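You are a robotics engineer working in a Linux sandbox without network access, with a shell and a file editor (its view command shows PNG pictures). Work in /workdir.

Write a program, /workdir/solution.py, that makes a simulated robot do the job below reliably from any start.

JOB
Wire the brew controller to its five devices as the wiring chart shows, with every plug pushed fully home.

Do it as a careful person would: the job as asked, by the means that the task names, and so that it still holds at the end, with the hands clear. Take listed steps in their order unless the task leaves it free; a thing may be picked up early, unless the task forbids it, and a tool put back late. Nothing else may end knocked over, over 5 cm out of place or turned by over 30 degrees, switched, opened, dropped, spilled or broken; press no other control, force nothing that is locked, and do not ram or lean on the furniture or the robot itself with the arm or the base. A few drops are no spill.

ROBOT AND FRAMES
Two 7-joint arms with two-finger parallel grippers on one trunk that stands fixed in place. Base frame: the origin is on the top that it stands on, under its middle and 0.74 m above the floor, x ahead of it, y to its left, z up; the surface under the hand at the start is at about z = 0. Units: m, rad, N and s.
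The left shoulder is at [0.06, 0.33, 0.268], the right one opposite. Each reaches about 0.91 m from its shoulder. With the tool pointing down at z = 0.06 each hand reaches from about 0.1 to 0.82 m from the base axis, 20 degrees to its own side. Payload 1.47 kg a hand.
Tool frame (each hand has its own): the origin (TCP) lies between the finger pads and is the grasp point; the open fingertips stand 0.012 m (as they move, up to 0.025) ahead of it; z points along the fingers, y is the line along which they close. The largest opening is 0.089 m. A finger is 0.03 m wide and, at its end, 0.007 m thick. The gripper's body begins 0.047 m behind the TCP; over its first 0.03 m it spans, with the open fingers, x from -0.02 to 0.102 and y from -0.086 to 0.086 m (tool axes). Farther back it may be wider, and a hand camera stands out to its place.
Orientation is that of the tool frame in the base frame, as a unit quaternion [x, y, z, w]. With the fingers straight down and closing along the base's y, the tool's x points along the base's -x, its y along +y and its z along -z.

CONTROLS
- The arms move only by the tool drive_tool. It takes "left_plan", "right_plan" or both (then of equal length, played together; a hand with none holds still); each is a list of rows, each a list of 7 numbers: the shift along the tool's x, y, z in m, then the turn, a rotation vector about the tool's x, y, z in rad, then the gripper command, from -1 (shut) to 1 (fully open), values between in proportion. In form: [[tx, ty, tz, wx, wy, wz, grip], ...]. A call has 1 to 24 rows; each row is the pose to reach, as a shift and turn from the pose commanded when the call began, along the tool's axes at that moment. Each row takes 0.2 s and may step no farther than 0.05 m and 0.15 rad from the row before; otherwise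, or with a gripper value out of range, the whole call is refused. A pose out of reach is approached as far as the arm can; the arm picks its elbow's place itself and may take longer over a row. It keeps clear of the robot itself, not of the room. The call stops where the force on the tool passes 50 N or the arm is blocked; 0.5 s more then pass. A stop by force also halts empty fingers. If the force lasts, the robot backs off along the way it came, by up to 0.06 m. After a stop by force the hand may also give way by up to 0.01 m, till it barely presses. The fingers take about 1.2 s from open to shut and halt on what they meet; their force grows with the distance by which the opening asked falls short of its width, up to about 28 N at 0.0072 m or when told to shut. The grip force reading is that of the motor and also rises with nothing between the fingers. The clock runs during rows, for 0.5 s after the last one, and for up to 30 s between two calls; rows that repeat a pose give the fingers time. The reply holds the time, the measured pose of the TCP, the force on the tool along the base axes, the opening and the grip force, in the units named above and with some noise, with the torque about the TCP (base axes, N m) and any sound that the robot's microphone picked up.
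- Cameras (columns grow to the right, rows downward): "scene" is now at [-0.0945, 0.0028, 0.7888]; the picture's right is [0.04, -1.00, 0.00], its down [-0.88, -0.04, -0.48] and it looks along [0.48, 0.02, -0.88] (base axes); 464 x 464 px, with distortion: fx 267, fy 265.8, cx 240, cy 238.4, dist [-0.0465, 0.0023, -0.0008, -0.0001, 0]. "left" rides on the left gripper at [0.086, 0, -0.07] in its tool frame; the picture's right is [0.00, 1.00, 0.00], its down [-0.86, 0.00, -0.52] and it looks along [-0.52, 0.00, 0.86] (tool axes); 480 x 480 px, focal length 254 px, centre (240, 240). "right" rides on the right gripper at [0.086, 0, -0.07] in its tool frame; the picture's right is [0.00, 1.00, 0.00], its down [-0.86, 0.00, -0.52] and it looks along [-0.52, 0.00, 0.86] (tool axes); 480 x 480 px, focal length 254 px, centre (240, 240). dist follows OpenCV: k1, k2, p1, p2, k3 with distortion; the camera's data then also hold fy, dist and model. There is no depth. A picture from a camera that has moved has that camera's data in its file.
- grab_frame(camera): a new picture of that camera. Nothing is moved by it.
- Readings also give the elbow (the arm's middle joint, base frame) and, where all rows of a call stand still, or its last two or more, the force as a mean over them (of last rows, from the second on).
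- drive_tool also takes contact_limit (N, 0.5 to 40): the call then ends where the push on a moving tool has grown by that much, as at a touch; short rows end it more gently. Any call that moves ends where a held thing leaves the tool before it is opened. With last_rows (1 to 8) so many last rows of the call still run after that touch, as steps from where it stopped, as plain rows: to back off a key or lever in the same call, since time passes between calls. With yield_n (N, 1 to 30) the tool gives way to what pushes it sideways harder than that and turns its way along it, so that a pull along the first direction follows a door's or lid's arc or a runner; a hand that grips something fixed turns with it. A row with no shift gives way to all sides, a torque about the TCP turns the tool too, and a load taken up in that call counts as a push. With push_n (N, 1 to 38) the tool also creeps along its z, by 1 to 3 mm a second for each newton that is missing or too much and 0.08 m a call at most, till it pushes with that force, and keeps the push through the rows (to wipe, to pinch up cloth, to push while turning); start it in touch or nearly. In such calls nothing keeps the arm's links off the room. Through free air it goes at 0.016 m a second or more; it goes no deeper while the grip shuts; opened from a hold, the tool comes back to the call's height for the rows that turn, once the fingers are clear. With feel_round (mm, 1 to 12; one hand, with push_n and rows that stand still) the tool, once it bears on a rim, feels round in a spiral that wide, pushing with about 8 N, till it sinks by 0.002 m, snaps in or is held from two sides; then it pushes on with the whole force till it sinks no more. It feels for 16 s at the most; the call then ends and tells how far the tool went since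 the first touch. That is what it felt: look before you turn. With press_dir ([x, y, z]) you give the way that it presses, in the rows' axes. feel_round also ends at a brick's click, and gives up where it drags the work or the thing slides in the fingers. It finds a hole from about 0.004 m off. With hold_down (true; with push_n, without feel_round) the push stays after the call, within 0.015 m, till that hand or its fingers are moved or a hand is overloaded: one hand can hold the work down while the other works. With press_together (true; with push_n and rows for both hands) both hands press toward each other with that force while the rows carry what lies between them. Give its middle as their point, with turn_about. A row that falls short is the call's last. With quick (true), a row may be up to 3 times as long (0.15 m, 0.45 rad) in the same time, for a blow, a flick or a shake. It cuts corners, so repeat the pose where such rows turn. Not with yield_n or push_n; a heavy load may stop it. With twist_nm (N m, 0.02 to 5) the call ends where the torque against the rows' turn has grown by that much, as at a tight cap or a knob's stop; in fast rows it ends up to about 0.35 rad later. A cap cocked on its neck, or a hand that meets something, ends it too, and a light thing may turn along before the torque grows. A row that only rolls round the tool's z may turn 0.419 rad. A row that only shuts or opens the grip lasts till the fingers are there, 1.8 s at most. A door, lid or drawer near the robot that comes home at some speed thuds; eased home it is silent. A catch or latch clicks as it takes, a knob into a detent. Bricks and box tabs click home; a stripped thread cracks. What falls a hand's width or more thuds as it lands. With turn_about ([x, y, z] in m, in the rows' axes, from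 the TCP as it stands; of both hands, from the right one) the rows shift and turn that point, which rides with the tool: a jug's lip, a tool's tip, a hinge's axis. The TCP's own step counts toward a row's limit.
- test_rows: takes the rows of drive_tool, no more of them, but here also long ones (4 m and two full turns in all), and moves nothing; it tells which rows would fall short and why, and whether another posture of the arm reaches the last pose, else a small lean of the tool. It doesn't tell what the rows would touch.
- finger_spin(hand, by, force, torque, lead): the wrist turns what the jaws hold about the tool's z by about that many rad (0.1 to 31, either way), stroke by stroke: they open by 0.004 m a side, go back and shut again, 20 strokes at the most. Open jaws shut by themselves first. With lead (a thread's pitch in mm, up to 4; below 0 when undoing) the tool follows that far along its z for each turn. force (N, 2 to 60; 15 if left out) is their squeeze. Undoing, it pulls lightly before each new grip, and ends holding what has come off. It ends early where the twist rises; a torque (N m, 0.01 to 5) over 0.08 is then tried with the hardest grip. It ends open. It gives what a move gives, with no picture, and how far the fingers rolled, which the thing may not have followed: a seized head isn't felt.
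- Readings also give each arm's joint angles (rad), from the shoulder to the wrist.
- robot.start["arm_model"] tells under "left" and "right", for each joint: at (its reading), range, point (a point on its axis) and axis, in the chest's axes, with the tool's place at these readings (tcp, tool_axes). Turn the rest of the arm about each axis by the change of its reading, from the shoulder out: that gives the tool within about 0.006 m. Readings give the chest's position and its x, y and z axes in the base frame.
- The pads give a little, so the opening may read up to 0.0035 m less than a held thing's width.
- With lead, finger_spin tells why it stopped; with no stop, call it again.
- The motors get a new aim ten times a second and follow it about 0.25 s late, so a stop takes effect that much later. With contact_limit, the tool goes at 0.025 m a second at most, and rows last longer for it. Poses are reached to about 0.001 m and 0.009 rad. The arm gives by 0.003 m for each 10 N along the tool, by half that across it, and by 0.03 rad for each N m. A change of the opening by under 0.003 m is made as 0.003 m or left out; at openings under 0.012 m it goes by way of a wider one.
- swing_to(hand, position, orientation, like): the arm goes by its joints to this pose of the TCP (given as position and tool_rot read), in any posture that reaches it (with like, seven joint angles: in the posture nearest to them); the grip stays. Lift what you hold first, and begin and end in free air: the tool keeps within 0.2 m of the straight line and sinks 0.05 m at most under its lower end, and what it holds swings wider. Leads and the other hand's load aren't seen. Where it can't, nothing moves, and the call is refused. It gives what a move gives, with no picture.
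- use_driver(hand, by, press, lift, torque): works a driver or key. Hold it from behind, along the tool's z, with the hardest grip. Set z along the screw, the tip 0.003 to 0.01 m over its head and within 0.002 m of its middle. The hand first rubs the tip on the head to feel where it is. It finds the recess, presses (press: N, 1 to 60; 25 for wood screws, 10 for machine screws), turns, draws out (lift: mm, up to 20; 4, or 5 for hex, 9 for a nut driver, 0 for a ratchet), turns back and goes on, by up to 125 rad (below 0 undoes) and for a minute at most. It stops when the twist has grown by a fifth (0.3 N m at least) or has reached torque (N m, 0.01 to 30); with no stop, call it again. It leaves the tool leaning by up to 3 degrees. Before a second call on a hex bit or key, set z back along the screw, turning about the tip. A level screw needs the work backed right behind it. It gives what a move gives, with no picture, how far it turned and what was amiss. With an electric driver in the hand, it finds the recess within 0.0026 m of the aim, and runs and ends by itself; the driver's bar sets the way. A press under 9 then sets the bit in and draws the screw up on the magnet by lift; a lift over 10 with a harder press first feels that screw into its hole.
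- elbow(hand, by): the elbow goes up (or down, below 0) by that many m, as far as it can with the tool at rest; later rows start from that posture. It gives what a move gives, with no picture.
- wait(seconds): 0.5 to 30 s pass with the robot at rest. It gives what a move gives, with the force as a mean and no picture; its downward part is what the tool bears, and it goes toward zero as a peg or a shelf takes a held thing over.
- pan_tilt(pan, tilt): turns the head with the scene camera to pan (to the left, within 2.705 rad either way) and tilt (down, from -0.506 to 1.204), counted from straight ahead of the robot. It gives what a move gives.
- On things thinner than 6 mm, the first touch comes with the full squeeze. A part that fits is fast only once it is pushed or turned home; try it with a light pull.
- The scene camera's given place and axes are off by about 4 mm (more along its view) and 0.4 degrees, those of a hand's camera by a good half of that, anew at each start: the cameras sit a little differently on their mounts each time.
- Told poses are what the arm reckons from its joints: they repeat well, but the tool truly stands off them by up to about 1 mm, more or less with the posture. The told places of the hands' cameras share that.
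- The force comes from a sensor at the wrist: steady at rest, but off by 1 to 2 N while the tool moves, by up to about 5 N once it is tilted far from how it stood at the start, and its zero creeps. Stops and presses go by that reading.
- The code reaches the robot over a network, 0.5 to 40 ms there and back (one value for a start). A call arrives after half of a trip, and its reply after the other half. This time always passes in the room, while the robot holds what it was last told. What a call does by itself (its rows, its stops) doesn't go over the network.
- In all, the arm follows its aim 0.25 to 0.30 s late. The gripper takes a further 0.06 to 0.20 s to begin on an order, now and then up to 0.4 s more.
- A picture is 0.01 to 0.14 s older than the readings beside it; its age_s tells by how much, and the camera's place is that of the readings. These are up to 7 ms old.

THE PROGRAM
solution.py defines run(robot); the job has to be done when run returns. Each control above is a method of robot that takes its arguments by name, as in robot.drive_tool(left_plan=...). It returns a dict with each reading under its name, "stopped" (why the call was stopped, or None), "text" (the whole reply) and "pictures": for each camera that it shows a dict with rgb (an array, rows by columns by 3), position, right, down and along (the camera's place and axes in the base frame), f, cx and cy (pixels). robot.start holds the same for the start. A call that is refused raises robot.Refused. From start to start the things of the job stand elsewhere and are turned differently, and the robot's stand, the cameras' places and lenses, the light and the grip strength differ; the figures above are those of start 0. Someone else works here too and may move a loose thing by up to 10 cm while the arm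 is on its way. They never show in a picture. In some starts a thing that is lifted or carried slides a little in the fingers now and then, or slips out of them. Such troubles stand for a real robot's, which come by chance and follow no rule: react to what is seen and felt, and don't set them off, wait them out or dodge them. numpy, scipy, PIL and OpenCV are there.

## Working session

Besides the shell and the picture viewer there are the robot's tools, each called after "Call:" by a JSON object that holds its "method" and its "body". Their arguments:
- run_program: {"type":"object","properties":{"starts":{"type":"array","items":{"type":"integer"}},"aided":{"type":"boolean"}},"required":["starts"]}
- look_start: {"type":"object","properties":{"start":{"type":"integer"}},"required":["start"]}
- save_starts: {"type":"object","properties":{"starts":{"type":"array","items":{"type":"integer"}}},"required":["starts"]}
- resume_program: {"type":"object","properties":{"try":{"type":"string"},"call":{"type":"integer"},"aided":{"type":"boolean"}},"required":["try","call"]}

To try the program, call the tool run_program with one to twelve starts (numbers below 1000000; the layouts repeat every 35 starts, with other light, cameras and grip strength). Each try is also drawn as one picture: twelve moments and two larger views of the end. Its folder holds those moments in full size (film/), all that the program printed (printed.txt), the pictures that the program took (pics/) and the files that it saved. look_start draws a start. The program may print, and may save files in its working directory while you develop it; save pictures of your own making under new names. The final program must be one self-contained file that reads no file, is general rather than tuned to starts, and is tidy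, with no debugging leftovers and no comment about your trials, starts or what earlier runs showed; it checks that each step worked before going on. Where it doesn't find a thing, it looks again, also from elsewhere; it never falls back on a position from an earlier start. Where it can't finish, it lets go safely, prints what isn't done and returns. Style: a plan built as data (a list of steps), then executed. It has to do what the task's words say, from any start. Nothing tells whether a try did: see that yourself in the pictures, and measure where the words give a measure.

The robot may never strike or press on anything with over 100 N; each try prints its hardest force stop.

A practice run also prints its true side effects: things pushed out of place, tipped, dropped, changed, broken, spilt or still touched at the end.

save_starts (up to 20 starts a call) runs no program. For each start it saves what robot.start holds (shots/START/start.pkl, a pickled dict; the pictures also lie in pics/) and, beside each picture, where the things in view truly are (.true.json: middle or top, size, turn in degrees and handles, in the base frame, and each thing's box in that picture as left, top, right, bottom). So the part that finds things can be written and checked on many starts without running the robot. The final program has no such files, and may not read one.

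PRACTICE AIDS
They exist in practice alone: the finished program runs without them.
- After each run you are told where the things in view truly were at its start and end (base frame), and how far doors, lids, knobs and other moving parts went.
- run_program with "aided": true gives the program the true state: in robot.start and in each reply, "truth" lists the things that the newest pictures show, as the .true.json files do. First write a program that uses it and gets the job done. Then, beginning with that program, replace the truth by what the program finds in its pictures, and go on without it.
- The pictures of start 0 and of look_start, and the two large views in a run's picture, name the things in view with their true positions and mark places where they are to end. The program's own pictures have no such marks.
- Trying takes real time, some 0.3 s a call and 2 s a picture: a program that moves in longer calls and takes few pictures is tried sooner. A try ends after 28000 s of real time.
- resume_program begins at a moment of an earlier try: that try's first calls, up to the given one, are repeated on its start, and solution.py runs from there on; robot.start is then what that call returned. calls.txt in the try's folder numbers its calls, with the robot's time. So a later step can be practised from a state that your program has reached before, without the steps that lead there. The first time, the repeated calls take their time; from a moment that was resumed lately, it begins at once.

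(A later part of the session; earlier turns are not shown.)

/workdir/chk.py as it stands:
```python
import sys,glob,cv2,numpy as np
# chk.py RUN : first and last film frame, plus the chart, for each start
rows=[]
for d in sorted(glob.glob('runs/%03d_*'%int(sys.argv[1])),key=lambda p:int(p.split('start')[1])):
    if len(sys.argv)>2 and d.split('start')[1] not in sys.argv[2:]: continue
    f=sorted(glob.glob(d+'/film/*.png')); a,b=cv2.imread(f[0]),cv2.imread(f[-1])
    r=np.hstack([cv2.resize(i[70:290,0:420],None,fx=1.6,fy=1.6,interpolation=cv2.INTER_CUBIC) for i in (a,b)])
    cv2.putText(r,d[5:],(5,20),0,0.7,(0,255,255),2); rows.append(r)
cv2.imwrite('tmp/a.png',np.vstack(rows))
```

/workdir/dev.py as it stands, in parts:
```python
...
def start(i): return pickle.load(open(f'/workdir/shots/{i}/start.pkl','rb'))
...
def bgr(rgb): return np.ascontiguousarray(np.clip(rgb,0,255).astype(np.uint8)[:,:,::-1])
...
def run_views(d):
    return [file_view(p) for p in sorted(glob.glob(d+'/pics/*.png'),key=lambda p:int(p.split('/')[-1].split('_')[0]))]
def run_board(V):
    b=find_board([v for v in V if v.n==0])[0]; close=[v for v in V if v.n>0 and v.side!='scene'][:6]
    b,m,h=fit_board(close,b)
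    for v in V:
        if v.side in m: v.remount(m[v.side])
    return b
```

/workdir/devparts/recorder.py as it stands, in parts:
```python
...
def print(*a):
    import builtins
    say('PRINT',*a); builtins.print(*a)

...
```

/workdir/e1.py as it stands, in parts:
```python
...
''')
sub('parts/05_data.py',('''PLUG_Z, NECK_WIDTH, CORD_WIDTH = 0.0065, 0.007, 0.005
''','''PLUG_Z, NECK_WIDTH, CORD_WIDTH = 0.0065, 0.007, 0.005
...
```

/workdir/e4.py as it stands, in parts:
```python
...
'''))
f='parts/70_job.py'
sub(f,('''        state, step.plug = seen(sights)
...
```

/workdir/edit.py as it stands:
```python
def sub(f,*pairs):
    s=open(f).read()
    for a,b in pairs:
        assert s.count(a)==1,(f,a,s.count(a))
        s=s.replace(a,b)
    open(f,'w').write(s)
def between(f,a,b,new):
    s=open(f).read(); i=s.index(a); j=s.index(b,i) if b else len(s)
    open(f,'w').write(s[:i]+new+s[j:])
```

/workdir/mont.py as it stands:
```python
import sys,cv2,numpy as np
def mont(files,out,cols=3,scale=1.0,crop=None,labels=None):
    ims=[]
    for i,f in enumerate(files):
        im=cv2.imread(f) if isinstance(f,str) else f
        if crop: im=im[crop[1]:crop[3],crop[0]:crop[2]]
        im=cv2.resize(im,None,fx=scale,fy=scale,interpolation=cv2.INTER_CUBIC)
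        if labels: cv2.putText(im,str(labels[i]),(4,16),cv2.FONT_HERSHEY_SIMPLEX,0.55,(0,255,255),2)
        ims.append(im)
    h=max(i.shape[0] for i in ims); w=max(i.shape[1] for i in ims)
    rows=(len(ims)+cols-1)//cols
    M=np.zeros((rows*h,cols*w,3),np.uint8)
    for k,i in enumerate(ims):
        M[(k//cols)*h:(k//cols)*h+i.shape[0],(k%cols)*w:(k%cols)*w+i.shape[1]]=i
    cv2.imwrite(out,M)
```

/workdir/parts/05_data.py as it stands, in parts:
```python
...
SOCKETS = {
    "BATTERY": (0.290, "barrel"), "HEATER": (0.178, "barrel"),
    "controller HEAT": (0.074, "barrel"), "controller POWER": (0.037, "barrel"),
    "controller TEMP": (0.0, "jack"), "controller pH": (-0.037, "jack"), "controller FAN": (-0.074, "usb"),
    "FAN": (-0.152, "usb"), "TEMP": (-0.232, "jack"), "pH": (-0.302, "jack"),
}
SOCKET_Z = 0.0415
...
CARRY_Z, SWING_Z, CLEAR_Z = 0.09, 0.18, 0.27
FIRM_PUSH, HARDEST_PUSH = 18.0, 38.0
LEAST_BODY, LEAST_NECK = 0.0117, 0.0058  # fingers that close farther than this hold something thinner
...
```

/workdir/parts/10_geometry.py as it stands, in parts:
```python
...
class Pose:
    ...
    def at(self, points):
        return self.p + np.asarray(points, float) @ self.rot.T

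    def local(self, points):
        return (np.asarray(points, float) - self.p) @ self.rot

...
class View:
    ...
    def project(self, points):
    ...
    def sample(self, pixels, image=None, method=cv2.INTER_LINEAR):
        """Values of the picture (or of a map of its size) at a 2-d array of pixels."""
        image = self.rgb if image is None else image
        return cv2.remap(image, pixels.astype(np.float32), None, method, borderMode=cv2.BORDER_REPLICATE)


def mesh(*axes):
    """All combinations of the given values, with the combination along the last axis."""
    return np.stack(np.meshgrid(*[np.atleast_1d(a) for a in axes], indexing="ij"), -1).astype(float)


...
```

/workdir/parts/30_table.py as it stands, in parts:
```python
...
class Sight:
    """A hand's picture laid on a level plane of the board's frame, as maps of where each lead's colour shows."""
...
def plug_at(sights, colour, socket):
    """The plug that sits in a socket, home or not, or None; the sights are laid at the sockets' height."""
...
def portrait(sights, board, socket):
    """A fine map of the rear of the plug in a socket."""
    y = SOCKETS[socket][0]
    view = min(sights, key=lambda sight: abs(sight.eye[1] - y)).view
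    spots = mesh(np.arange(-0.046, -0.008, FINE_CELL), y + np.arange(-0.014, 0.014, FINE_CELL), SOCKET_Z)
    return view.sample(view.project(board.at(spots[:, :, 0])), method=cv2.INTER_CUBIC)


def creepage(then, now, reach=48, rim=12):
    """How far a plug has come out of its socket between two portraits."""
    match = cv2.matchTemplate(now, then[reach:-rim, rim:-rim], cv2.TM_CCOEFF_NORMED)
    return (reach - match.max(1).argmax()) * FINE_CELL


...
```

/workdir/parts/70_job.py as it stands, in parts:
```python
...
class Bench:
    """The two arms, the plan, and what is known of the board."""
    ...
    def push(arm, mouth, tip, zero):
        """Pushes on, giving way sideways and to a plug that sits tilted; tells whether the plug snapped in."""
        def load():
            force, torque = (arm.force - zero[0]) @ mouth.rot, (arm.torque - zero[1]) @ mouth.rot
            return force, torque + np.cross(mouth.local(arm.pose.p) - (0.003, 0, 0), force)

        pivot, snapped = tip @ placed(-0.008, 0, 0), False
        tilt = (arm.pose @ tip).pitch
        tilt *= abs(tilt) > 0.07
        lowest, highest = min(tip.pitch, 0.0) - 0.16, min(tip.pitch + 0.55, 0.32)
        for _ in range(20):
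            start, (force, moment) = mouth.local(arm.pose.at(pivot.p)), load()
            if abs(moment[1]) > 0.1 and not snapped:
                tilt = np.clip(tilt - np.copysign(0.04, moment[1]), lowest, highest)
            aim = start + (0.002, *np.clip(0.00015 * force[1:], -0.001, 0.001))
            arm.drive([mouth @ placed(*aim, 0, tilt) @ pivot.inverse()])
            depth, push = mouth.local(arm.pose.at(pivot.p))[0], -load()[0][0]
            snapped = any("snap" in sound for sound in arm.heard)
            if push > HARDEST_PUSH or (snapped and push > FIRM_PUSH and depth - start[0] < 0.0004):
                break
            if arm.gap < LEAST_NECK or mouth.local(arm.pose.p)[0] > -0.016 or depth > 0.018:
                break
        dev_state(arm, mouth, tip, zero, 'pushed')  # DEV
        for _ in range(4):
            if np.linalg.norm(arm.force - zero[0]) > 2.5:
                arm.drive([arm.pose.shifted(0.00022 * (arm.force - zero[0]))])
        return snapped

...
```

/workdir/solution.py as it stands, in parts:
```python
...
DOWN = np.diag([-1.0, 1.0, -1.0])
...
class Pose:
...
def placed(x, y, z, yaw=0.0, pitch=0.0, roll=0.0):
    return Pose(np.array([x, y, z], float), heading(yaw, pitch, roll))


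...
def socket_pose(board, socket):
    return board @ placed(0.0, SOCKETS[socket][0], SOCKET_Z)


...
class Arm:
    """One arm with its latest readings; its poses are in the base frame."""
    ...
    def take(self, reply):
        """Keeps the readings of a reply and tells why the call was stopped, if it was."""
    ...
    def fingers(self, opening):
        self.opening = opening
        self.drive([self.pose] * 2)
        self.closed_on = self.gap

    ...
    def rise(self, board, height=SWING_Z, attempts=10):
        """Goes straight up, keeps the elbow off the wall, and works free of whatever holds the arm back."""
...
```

View /workdir/tmp/a.png

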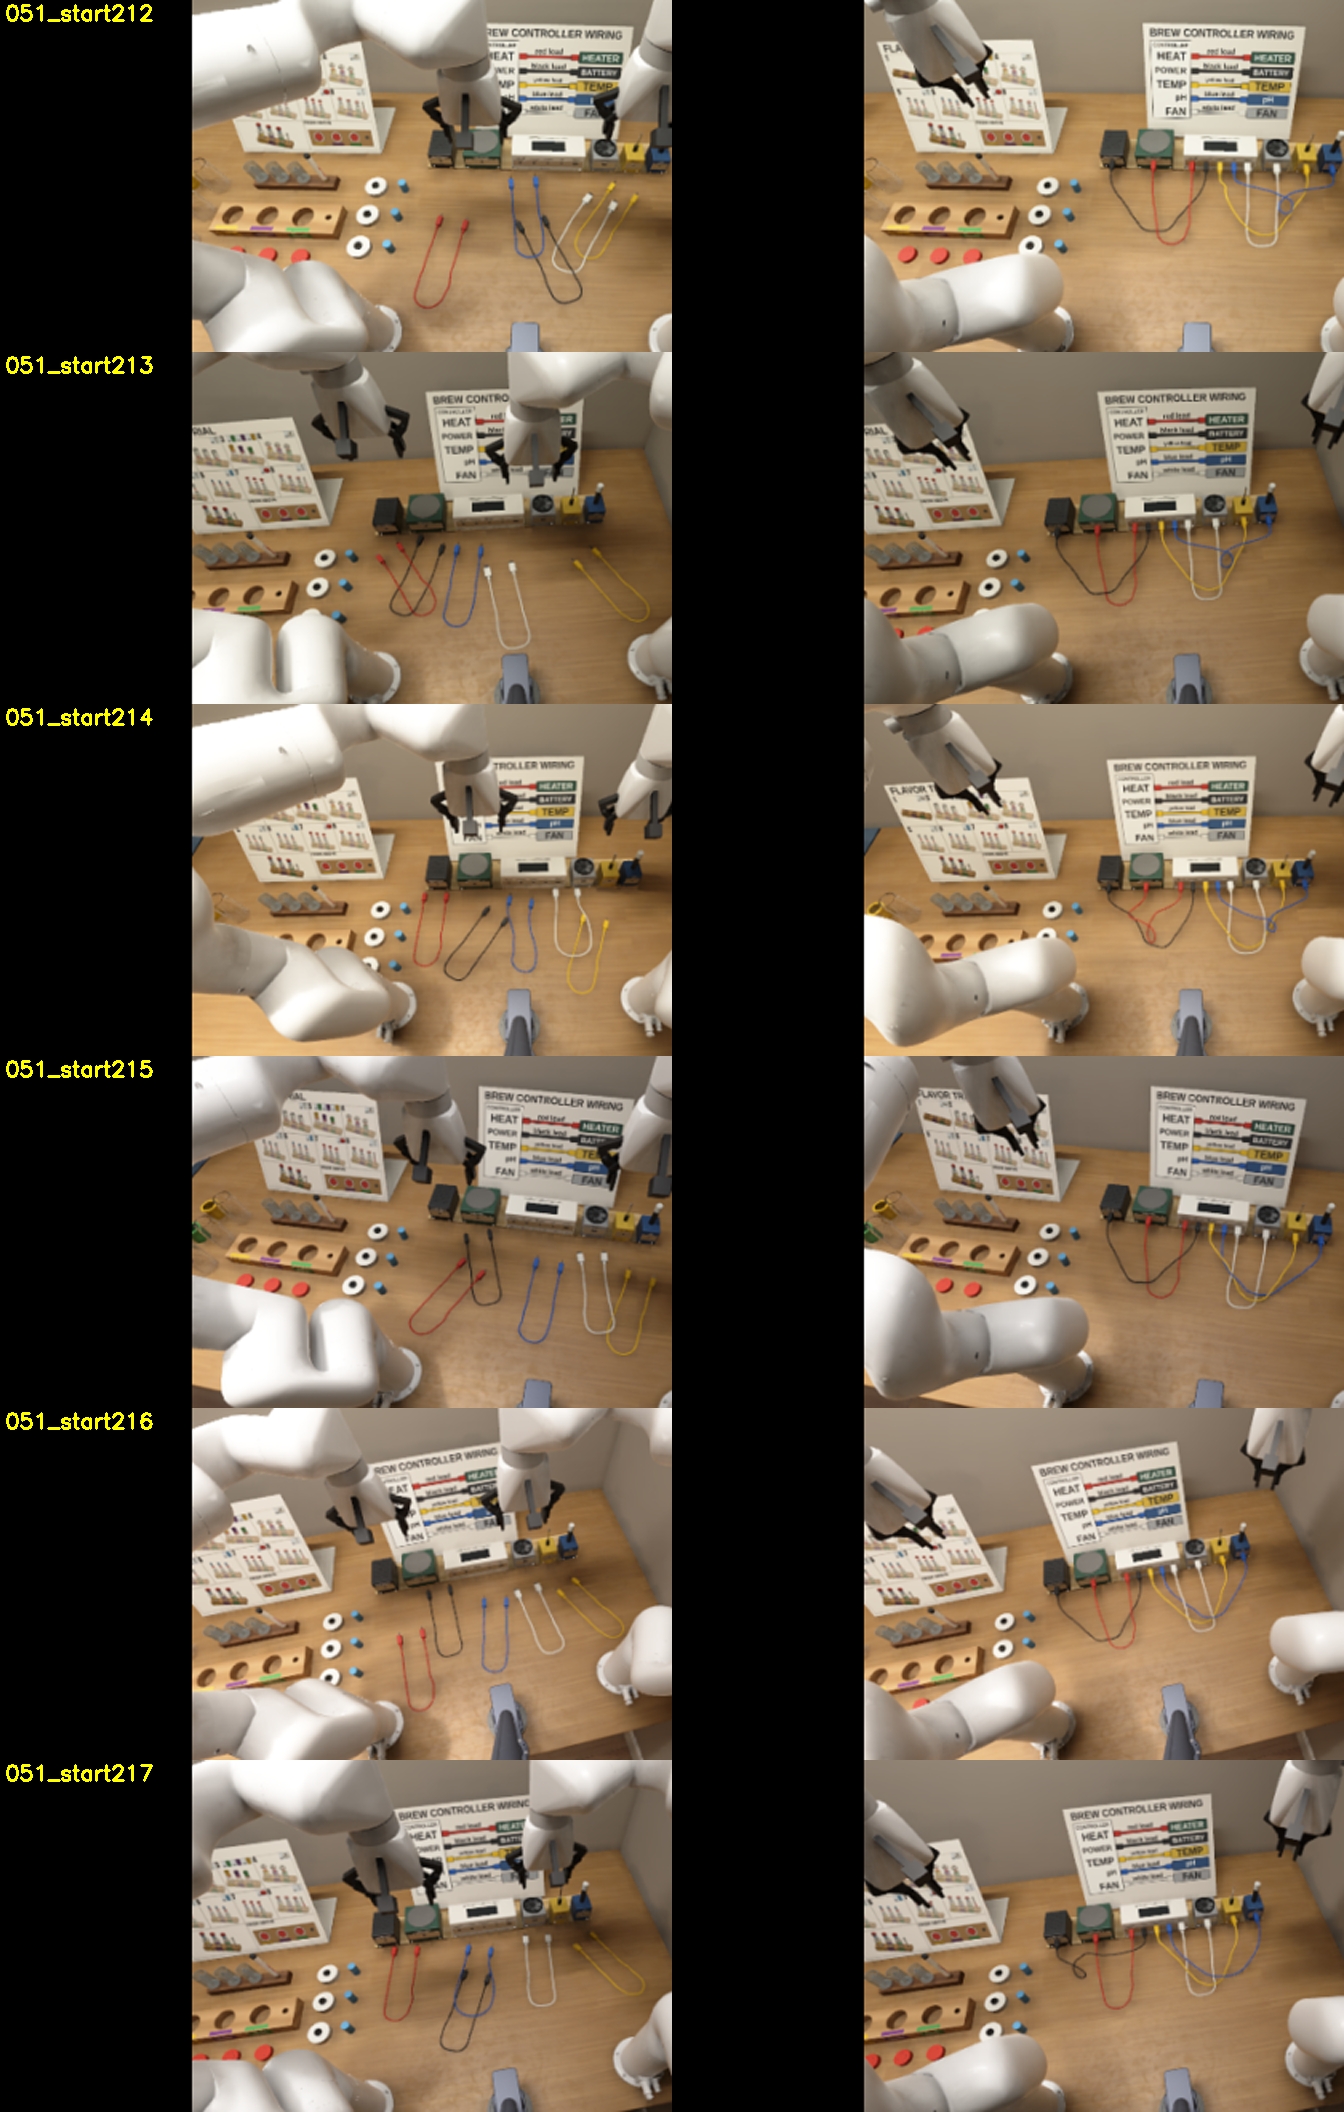

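```bash
cd /workdir && python chk.py 051 218 219 220 221 222 223
```

```text
(no output)
```

View /workdir/tmp/a.png

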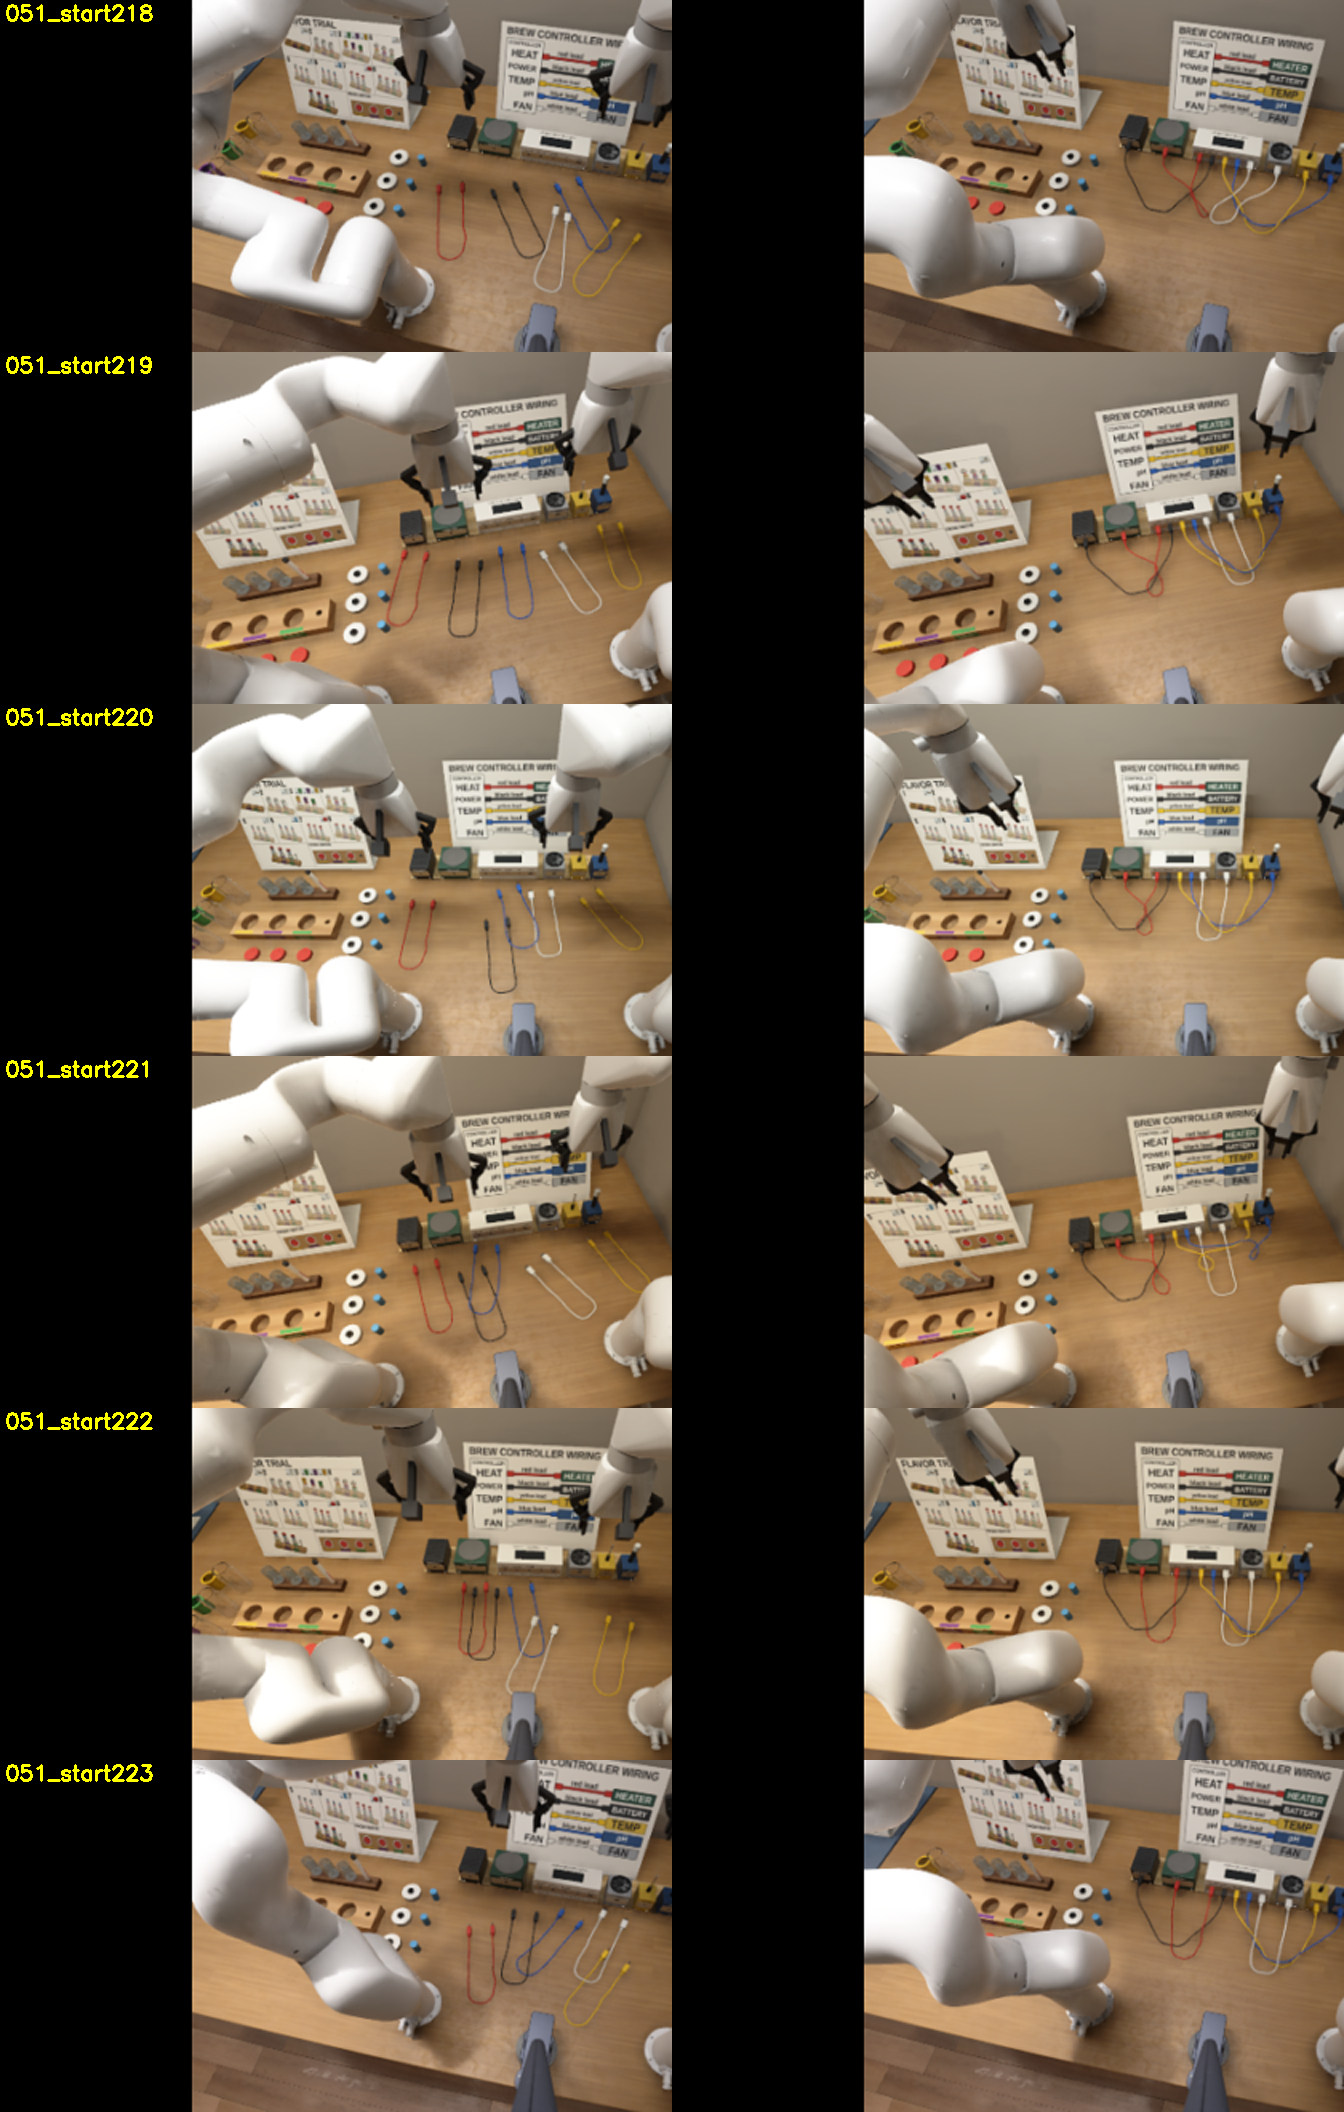

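```bash
cd /workdir && cat > t.py <<'EOF'
from dev import *
d='runs/051_start219'
V=run_views(d); b=run_board(V); print(b.p,b.yaw)
sock='HEATER'; ims=[]; first=None
for v in V:
    if v.side!='left' or v.n==0: continue
    e=b.local(v.eye.p)
    if abs(e[1]-0.25)<0.01 and e[2]>0.27:
        s=Sight(v,b,SOCKET_Z); p=plug_at([s],'red',sock)
        if p is None: continue
        por=portrait([s],b,sock)
        if first is None: first=por
        print(v.n,np.round(e,3),'front %.4f score %.2f creep %.4f'%(p.pose.p[0],p.score,creepage(first,por)))
        P=b.at(mesh(np.arange(0.012,-0.05,-0.0002),SOCKETS[sock][0]+np.arange(0.02,-0.02,-0.0002),SOCKET_Z)[:,:,0])
        im=bgr(v.sample(v.project(P),method=cv2.INTER_CUBIC)); cv2.putText(im,str(v.n),(3,15),0,0.5,(0,255,255),1); ims.append(im)
ims+= [ims[0]*0]*(-len(ims)%6)
cv2.imwrite('tmp/a.png',np.vstack([np.hstack(ims[i:i+6]) for i in range(0,len(ims),6)]))
EOF
python t.py
```

```text
[ 0.5138 -0.1009  0.0001] 0.0008137666674317318
587 [-0.096  0.248  0.324] front -0.0015 score 0.86 creep 0.0000
649 [-0.097  0.248  0.323] front -0.0015 score 0.85 creep 0.0003
691 [-0.096  0.249  0.323] front -0.0015 score 0.84 creep -0.0003
742 [-0.096  0.248  0.323] front -0.0015 score 0.85 creep -0.0003
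```

View /workdir/tmp/a.png

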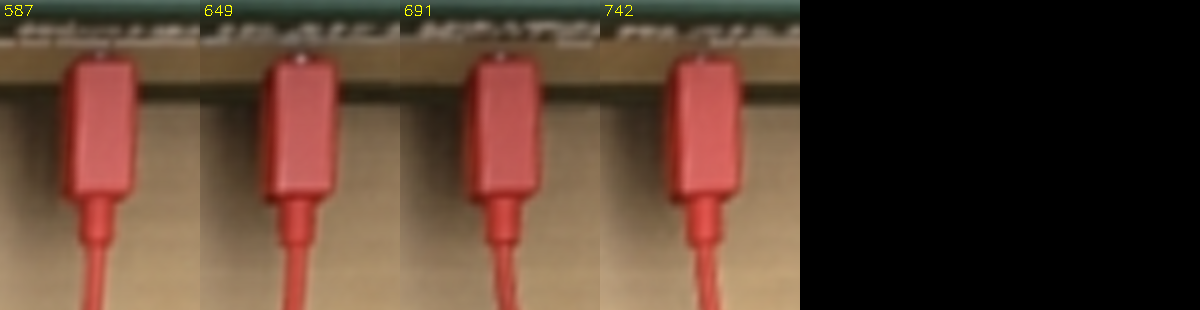

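```bash
cd /workdir && cat > t.py <<'EOF'
from dev import *
ims=[]
for s0 in range(212,224):
    d='runs/051_start%d'%s0
    V=run_views(d); b=run_board(V)
    L=[v for v in V if v.side=='left' and v.n>0 and abs(b.local(v.eye.p)[1]-0.25)<0.01 and b.local(v.eye.p)[2]>0.27]
    v=L[-1]; sock='HEATER'
    s=Sight(v,b,SOCKET_Z); p=plug_at([s],'red',sock)
    print(s0,v.n,np.round(b.p,4),'front %.4f score %.2f'%(p.pose.p[0],p.score))
    P=b.at(mesh(np.arange(0.012,-0.05,-0.0002),SOCKETS[sock][0]+np.arange(0.02,-0.02,-0.0002),SOCKET_Z)[:,:,0])
    im=bgr(v.sample(v.project(P),method=cv2.INTER_CUBIC)); cv2.putText(im,str(s0),(3,300),0,0.6,(0,255,255),1); ims.append(im)
cv2.imwrite('tmp/a.png',np.vstack([np.hstack(ims[i:i+6]) for i in range(0,len(ims),6)]))
EOF
timeout 560 python t.py
```

```text
212 734 [ 0.5144 -0.0499  0.    ] front -0.0005 score 0.87
213 670 [ 0.4644  0.0507 -0.    ] front -0.0005 score 0.86
214 676 [ 0.4149 -0.0502  0.0001] front -0.0005 score 0.84
215 666 [0.5141 0.0499 0.    ] front 0.0005 score 0.86
216 666 [0.4648 0.0002 0.    ] front 0.0005 score 0.84
217 674 [ 0.5144  0.0004 -0.    ] front 0.0005 score 0.83
218 697 [ 0.515   0.0497 -0.    ] front -0.0005 score 0.84
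219 742 [ 0.5138 -0.1009  0.0001] front -0.0015 score 0.85
220 832 [0.5143 0.0506 0.    ] front -0.0015 score 0.85
221 665 [ 0.4649 -0.0498  0.0001] front -0.0005 score 0.85
222 729 [ 0.4646  0.0007 -0.    ] front 0.0005 score 0.86
223 689 [ 0.465   0.0012 -0.0001] front -0.0005 score 0.86
```

View /workdir/tmp/a.png

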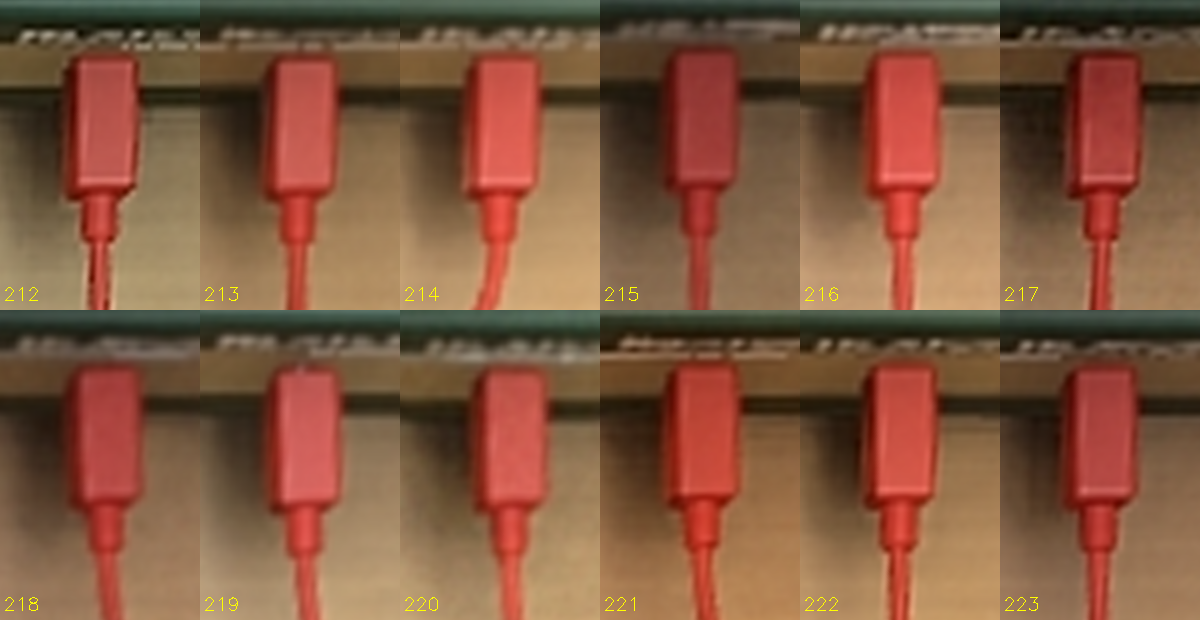

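```bash
cd /workdir && ls runs/051_start219/pics/*.png | sed 's/.*\///' | sort -n | awk -F_ '$1>520 && $1<600' | tr '\n' ' '; echo; grep -n grab_frame runs/051_start219/calls.txt | awk '{print $1}' | cut -d: -f1 | tr '\n' ' '; echo; ls runs/051_start219/pics/*.png | sed 's/.*\///' | sort -n | cut -d_ -f1 | tr '\n' ' '; echo; sed -n '500,560p' runs/051_start219/calls.txt | tr '\n' ';'
```

```text
535_right.png 543_left.png 546_left.png 550_left.png 553_left.png 558_left.png 587_left.png 590_left.png 595_right.png 598_right.png 
5 9 13 18 23 27 36 44 47 50 55 60 93 98 101 105 109 118 152 157 160 164 172 177 209 217 220 224 234 242 253 258 261 265 275 279 286 301 306 309 313 322 326 333 369 377 380 383 387 395 432 437 440 443 447 452 487 495 498 502 505 510 537 540 545 548 552 556 590 595 598 602 605 609 638 641 646 650 654 658 688 691 696 
000 000 000 006 011 016 022 028 033 045 055 058 062 068 074 113 119 122 127 131 141 179 185 188 192 201 207 242 250 253 258 268 277 289 294 297 301 312 316 324 340 346 349 353 362 367 374 412 420 423 426 431 439 478 483 486 489 493 498 535 543 546 550 553 558 587 590 595 598 602 606 641 646 649 654 657 661 691 694 699 703 707 711 742 745 751 
500 869.4 s swing_to;501 870.1 s drive_tool;502 870.1 s grab_frame;503 872.0 s swing_to;504 872.8 s drive_tool;505 872.8 s grab_frame;506 876.6 s swing_to;507 878.7 s swing_to;508 880.3 s drive_tool;509 881.2 s drive_tool;510 881.3 s grab_frame;511 884.4 s drive_tool;512 885.4 s drive_tool;513 889.5 s drive_tool;514 890.9 s drive_tool;515 892.9 s drive_tool;516 895.8 s drive_tool;517 903.1 s drive_tool;518 905.0 s drive_tool;519 905.8 s drive_tool;520 906.5 s drive_tool;521 907.3 s drive_tool;522 908.1 s drive_tool;523 909.9 s drive_tool;524 927.1 s drive_tool;525 927.8 s drive_tool;526 928.6 s drive_tool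;527 929.4 s drive_tool;528 930.1 s drive_tool;529 930.9 s drive_tool;530 931.6 s drive_tool;531 932.4 s drive_tool;532 933.6 s drive_tool;533 942.5 s drive_tool;534 944.4 s swing_to;535 946.2 s swing_to;536 947.0 s drive_tool;537 947.0 s grab_frame;538 949.5 s swing_to;539 951.0 s drive_tool;540 951.0 s grab_frame;541 953.1 s swing_to;542 954.6 s swing_to;543 956.2 s swing_to;544 957.0 s drive_tool;545 957.0 s grab_frame;546 959.8 s swing_to;547 960.5 s drive_tool;548 960.6 s grab_frame;549 962.3 s swing_to;550 963.9 s swing_to;551 964.6 s drive_tool;552 964.6 s grab_frame;553 968.4 s swing_to;554 969.4 s drive_tool;555 970.3 s drive_tool;556 970.3 s grab_frame;557 973.5 s drive_tool;558 974.5 s drive_tool;559 978.6 s drive_tool;560 979.9 s drive_tool;
```

```bash
cd /workdir && cat > devparts/_probe.py <<'EOF'

def run(robot):
    def show(tag):
        r = robot.grab_frame(camera='left')
        print(tag, [(t['name'], np.round(t['centre'], 4).tolist(), t.get('yaw')) for t in r.get('truth', []) if 'red plug' in t['name']])
    print(robot.start['text'])
    show('now')
    r = robot.wait(seconds=0.5); print(r['left_position'], r['left_ft_force'], r['left_torque'], r['left_finger_gap'])
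EOF
cat parts/*.py | grep -v '# DEV$' > solution.py; cat devparts/_probe.py >> solution.py; python -m py_compile solution.py
```

```text
(no output)
```

Call:
{"method": "resume_program", "body": {"try": "051_start219", "call": 530, "aided": true}}

```text
start 219: the program ran to its end; ended at 933 s after 2 calls; force stops 0; side effects: red lead a is still touched; picture: runs/052_start219/film.png
truly, at the start (base frame, m): red lead middle [0.357, 0.233, 0.003]; red plug middle [0.492, 0.23, 0.007], turned -109.0 degrees; red plug middle [0.469, 0.165, 0.007], turned -109.0 degrees; black lead middle [0.288, 0.071, 0.003]; black plug middle [0.421, 0.076, 0.007], turned -103.0 degrees; black plug middle [0.406, 0.01, 0.007], turned -103.0 degrees; blue lead middle [0.31, -0.081, 0.003]; blue plug middle [0.443, -0.056, 0.007], turned -94.0 degrees; blue plug middle [0.438, -0.124, 0.007], turned -94.0 degrees; white lead middle [0.282, -0.245, 0.003]; white plug middle [0.397, -0.178, 0.007], turned -75.0 degrees; white plug middle [0.415, -0.244, 0.007], turned -75.0 degrees; yellow lead middle [0.327, -0.402, 0.003]; yellow plug middle [0.459, -0.376, 0.007], turned -94.0 degrees; yellow plug middle [0.455, -0.444, 0.007], turned -94.0 degrees; airlock bell middle [0.355, 0.285, 0.019], turned -90.0 degrees
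truly, at the end (base frame, m): red lead middle [0.368, 0.121, 0.01]; red plug middle [0.5, 0.078, 0.04], turned -90.0 degrees; red plug middle [0.47, 0.163, 0.007], turned -71.0 degrees; black lead middle [0.288, 0.071, 0.003]; black plug middle [0.421, 0.076, 0.007], turned -103.0 degrees; black plug middle [0.406, 0.01, 0.007], turned -103.0 degrees; blue lead middle [0.393, -0.263, 0.024]; blue plug middle [0.504, -0.137, 0.042], turned -90.0 degrees; blue plug middle [0.504, -0.402, 0.042], turned -91.0 degrees; white lead middle [0.377, -0.224, 0.016]; white plug middle [0.501, -0.174, 0.042], turned -90.0 degrees; white plug middle [0.501, -0.252, 0.042], turned -90.0 degrees; yellow lead middle [0.39, -0.229, 0.022]; yellow plug middle [0.504, -0.1, 0.042], turned -90.0 degrees; yellow plug middle [0.504, -0.332, 0.042], turned -90.0 degrees; airlock bell middle [0.445, 0.285, 0.019], turned -90.0 degrees
clock: 931.6
left_position: [0.4858, 0.0772, 0.0602]
left_tool_rot: [-0.003, 1.0, -0.001, 0.026]
left_ft_force: [-4.5, -1.1, -1.0]
left_torque: [0.05, 0.17, -0.02]
left_finger_gap: 0.0129
left_gripper_force: 27.8
left_joint angles: [2.639, -0.66, -2.032, 2.122, -0.864, 0.845, -2.0]
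left_elbow: [0.2561, 0.3841, 0.485]
right_position: [0.3945, -0.2845, 0.388]
right_tool_rot: [0.253, 0.967, 0.003, -0.01]
right_ft_force: [0.6, -0.8, 0.4]
right_torque: [0.11, 0.1, 0.0]
right_finger_gap: 0.022
right_gripper_force: 0.0
right_joint angles: [-0.101, -0.443, 0.166, 1.997, 0.084, 1.6, -2.58]
right_elbow: [-0.0179, -0.313, 0.555]
left joints allow a turn about the tool's z of: [1.222, -5.236]
chest position: [0.0001, 0.0001, 0.268]
chest axes: [[1.0, 0.0, 0.0], [0.0, 1.0, 0.0], [0.0, 0.0, 1.0]]
head pan, tilt: [-0.211, 1.028]
now [('red plug', [0.5, 0.078, 0.04], -90.0), ('red plug', [0.47, 0.163, 0.007], -71.0)]
[0.4858, 0.0772, 0.0602] [-4.5, -1.8, -1.4] [0.12, 0.16, 0.0] 0.0129
```

```bash
cd /workdir && cat > devparts/_probe.py <<'EOF'

def run(robot):
    def show(tag, r):
        t = robot.grab_frame(camera='left')
        pose = Pose(np.array(r['left_position']), Rotation.from_quat(r['left_tool_rot']).as_matrix() @ DOWN)
        print(tag, r['left_position'], 'pitch %.3f' % pose.pitch, r['left_ft_force'], r['left_torque'], r['left_finger_gap'], [l for l in r['text'].splitlines() if 'heard' in l],
              [(x['centre'], x.get('yaw')) for x in t.get('truth', []) if 'red plug' in x['name']][:1])
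    show('start', robot.start)
    arm = Arm(robot, 'left'); arm.opening = 0
    for k in range(6):
        if arm.force[0] < -36: break
        r = robot.drive_tool(left_plan=[[-0.002, 0, 0, 0, 0, 0, -1]]); arm.take(r); show('on', r)
EOF
cat parts/*.py | grep -v '# DEV$' > solution.py; cat devparts/_probe.py >> solution.py; python -m py_compile solution.py
```

```text
(no output)
```

Call:
{"method": "resume_program", "body": {"try": "051_start219", "call": 529, "aided": true}}

```text
start 219: the program ran to its end; ended at 936 s after 13 calls; force stops 0; side effects: red lead a is still touched; picture: runs/053_start219/film.png
truly, at the start (base frame, m): red lead middle [0.357, 0.233, 0.003]; red plug middle [0.492, 0.23, 0.007], turned -109.0 degrees; red plug middle [0.469, 0.165, 0.007], turned -109.0 degrees; black lead middle [0.288, 0.071, 0.003]; black plug middle [0.421, 0.076, 0.007], turned -103.0 degrees; black plug middle [0.406, 0.01, 0.007], turned -103.0 degrees; blue lead middle [0.31, -0.081, 0.003]; blue plug middle [0.443, -0.056, 0.007], turned -94.0 degrees; blue plug middle [0.438, -0.124, 0.007], turned -94.0 degrees; white lead middle [0.282, -0.245, 0.003]; white plug middle [0.397, -0.178, 0.007], turned -75.0 degrees; white plug middle [0.415, -0.244, 0.007], turned -75.0 degrees; yellow lead middle [0.327, -0.402, 0.003]; yellow plug middle [0.459, -0.376, 0.007], turned -94.0 degrees; yellow plug middle [0.455, -0.444, 0.007], turned -94.0 degrees; airlock bell middle [0.355, 0.285, 0.019], turned -90.0 degrees
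truly, at the end (base frame, m): red lead middle [0.368, 0.121, 0.01]; red plug middle [0.501, 0.078, 0.041], turned -90.0 degrees; red plug middle [0.47, 0.163, 0.007], turned -71.0 degrees; black lead middle [0.288, 0.071, 0.003]; black plug middle [0.421, 0.076, 0.007], turned -103.0 degrees; black plug middle [0.406, 0.01, 0.007], turned -103.0 degrees; blue lead middle [0.393, -0.263, 0.024]; blue plug middle [0.504, -0.137, 0.042], turned -90.0 degrees; blue plug middle [0.504, -0.402, 0.042], turned -91.0 degrees; white lead middle [0.377, -0.224, 0.016]; white plug middle [0.501, -0.174, 0.042], turned -90.0 degrees; white plug middle [0.501, -0.252, 0.042], turned -90.0 degrees; yellow lead middle [0.39, -0.229, 0.022]; yellow plug middle [0.504, -0.1, 0.042], turned -90.0 degrees; yellow plug middle [0.504, -0.332, 0.042], turned -90.0 degrees; airlock bell middle [0.445, 0.285, 0.019], turned -90.0 degrees
start [0.4858, 0.0773, 0.0603] pitch 0.048 [-5.6, -2.6, -2.9] [0.03, 0.2, -0.04] 0.0133 [] [([0.5, 0.078, 0.04], -90.0)]
on [0.4858, 0.0772, 0.0603] pitch 0.048 [-7.6, -1.5, -1.9] [0.04, 0.22, 0.0] 0.0129 [] [([0.5, 0.078, 0.04], -90.0)]
on [0.4859, 0.0773, 0.0604] pitch 0.046 [-12.0, -1.0, -0.2] [0.04, 0.2, 0.02] 0.0129 [] [([0.5, 0.078, 0.04], -90.0)]
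on [0.486, 0.0772, 0.0605] pitch 0.042 [-16.1, 0.5, 2.0] [0.11, 0.22, 0.07] 0.0129 [] [([0.5, 0.078, 0.041], -90.0)]
on [0.4861, 0.0772, 0.0606] pitch 0.040 [-19.9, 1.2, 3.6] [0.12, 0.27, 0.09] 0.0129 [] [([0.5, 0.078, 0.041], -90.0)]
on [0.4868, 0.0771, 0.0606] pitch 0.036 [-23.1, 3.3, 5.7] [0.12, 0.3, 0.14] 0.0129 [] [([0.501, 0.078, 0.041], -90.0)]
on [0.4871, 0.0771, 0.0607] pitch 0.034 [-26.1, 2.9, 6.3] [0.16, 0.34, 0.16] 0.0129 [] [([0.501, 0.078, 0.041], -90.0)]
```

Call:
{"method": "resume_program", "body": {"try": "051_start219", "call": 527, "aided": true}}

```text
start 219: the program ran to its end; ended at 934 s after 13 calls; force stops 0; side effects: red lead a is still touched; picture: runs/054_start219/film.png
truly, at the start (base frame, m): red lead middle [0.357, 0.233, 0.003]; red plug middle [0.492, 0.23, 0.007], turned -109.0 degrees; red plug middle [0.469, 0.165, 0.007], turned -109.0 degrees; black lead middle [0.288, 0.071, 0.003]; black plug middle [0.421, 0.076, 0.007], turned -103.0 degrees; black plug middle [0.406, 0.01, 0.007], turned -103.0 degrees; blue lead middle [0.31, -0.081, 0.003]; blue plug middle [0.443, -0.056, 0.007], turned -94.0 degrees; blue plug middle [0.438, -0.124, 0.007], turned -94.0 degrees; white lead middle [0.282, -0.245, 0.003]; white plug middle [0.397, -0.178, 0.007], turned -75.0 degrees; white plug middle [0.415, -0.244, 0.007], turned -75.0 degrees; yellow lead middle [0.327, -0.402, 0.003]; yellow plug middle [0.459, -0.376, 0.007], turned -94.0 degrees; yellow plug middle [0.455, -0.444, 0.007], turned -94.0 degrees; airlock bell middle [0.355, 0.285, 0.019], turned -90.0 degrees
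truly, at the end (base frame, m): red lead middle [0.368, 0.121, 0.01]; red plug middle [0.501, 0.078, 0.041], turned -90.0 degrees; red plug middle [0.47, 0.163, 0.007], turned -71.0 degrees; black lead middle [0.288, 0.071, 0.003]; black plug middle [0.421, 0.076, 0.007], turned -103.0 degrees; black plug middle [0.406, 0.01, 0.007], turned -103.0 degrees; blue lead middle [0.393, -0.263, 0.024]; blue plug middle [0.504, -0.137, 0.042], turned -90.0 degrees; blue plug middle [0.504, -0.402, 0.042], turned -91.0 degrees; white lead middle [0.377, -0.224, 0.016]; white plug middle [0.501, -0.174, 0.042], turned -90.0 degrees; white plug middle [0.501, -0.252, 0.042], turned -90.0 degrees; yellow lead middle [0.39, -0.229, 0.022]; yellow plug middle [0.504, -0.1, 0.042], turned -90.0 degrees; yellow plug middle [0.504, -0.332, 0.042], turned -90.0 degrees; airlock bell middle [0.445, 0.285, 0.019], turned -90.0 degrees
start [0.4859, 0.0771, 0.0605] pitch 0.044 [-19.2, 2.3, 4.9] [0.13, 0.17, 0.12] 0.0133 [] [([0.5, 0.078, 0.041], -90.0)]
on [0.4861, 0.0772, 0.0606] pitch 0.038 [-21.9, 2.6, 4.9] [0.1, 0.28, 0.12] 0.0133 [] [([0.5, 0.078, 0.041], -90.0)]
on [0.4867, 0.077, 0.0607] pitch 0.036 [-25.6, 4.7, 8.9] [0.19, 0.28, 0.17] 0.0133 [] [([0.501, 0.078, 0.041], -90.0)]
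on [0.487, 0.077, 0.0608] pitch 0.034 [-28.1, 5.5, 7.8] [0.2, 0.33, 0.15] 0.0133 [] [([0.501, 0.078, 0.041], -90.0)]
on [0.4871, 0.0771, 0.0609] pitch 0.030 [-30.0, 4.9, 8.4] [0.22, 0.45, 0.12] 0.0133 [] [([0.501, 0.078, 0.041], -90.0)]
on [0.4872, 0.077, 0.061] pitch 0.026 [-34.4, 6.6, 10.3] [0.22, 0.45, 0.14] 0.0133 [] [([0.501, 0.078, 0.041], -90.0)]
on [0.4877, 0.0769, 0.061] pitch 0.022 [-37.7, 6.6, 11.1] [0.25, 0.61, 0.17] 0.0133 [] [([0.501, 0.078, 0.041], -90.0)]
```

```bash
cd /workdir && grep -h "pushed" runs/0[23]*/dev.txt | grep snap | sed 's/[][,]/ /g' | awk '{print $2,$4,$8}' > tmp/pushed.txt; python - <<'EOF'
import numpy as np
X=np.loadtxt('/workdir/tmp/pushed.txt'); print(len(X))
print('force pct',np.percentile(-X[:,2],[1,5,25,50,75,95,99]))
print('z pct',np.percentile(X[:,1],[1,5,25,50,75,95,99]))
EOF
grep -n -A8 "def dev_state" devparts/recorder.py
```

```text
489
force pct [18.1   18.3   19.2   20.5   21.8   26.22  33.108]
z pct [-3.524 -1.46  -0.1    0.3    0.5    1.2    2.124]
40:def dev_state(arm,mouth,tip,zero,w):
41-    say('  ',w,np.round(mouth.local(arm.pose.at(tip.p))*1000,1),np.round(np.degrees(rotvec(arm.pose.rot@tip.rot@mouth.rot.T)),1),np.round(arm.force-zero[0],1),arm.heard[-1:] or '')
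42-def say(*a):
43-    open('dev.txt','a').write(' '.join(str(np.round(x,4).tolist() if isinstance(x,np.ndarray) else round(float(x),4) if isinstance(x,(float,np.floating)) else x) for x in a).replace('np.float64','').replace('np.float32','')+'\n')
44-def print(*a):
45-    import builtins
46-    say('PRINT',*a); builtins.print(*a)
47-
48-def dev_choice(bench,m,least):
```

```bash
cd /workdir && python - <<'EOF'
import edit
edit.sub('parts/05_data.py',('FIRM_PUSH, HARDEST_PUSH = 18.0, 38.0','FIRM_PUSH, HARDEST_PUSH = 30.0, 38.0'))
edit.sub('parts/70_job.py',('''        for _ in range(20):
            start, (force''','''        for _ in range(24):
            start, (force'''),('''        for _ in range(4):
            if np.linalg.norm(arm.force - zero[0]) > 2.5:''','''        for _ in range(6):
            if np.linalg.norm(arm.force - zero[0]) > 2.5:'''))
EOF
cat > devparts/_probe.py <<'EOF'

def run(robot):
    arm = Arm(robot, 'left'); arm.opening = 0
    board = placed(0.5138, -0.1009, 0.0001, 0.0008)
    take = arm.take
    def noisy(r):
        stop = take(r)
        print(r['left_position'], 'pitch %.3f' % arm.pose.pitch, r['left_ft_force'], r['left_torque'], r['left_finger_gap'], arm.heard)
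        return stop
    arm.take = noisy
    print(Bench.push(arm, socket_pose(board, 'HEATER'), placed(0.031, 0, -0.0195), (np.zeros(3), np.zeros(3))))
    arm.fingers(0.022); arm.rise(board, CLEAR_Z)
EOF
cat parts/*.py | grep -v '# DEV$' > solution.py; cat devparts/_probe.py >> solution.py; python -m py_compile solution.py
```

```text
(no output)
```

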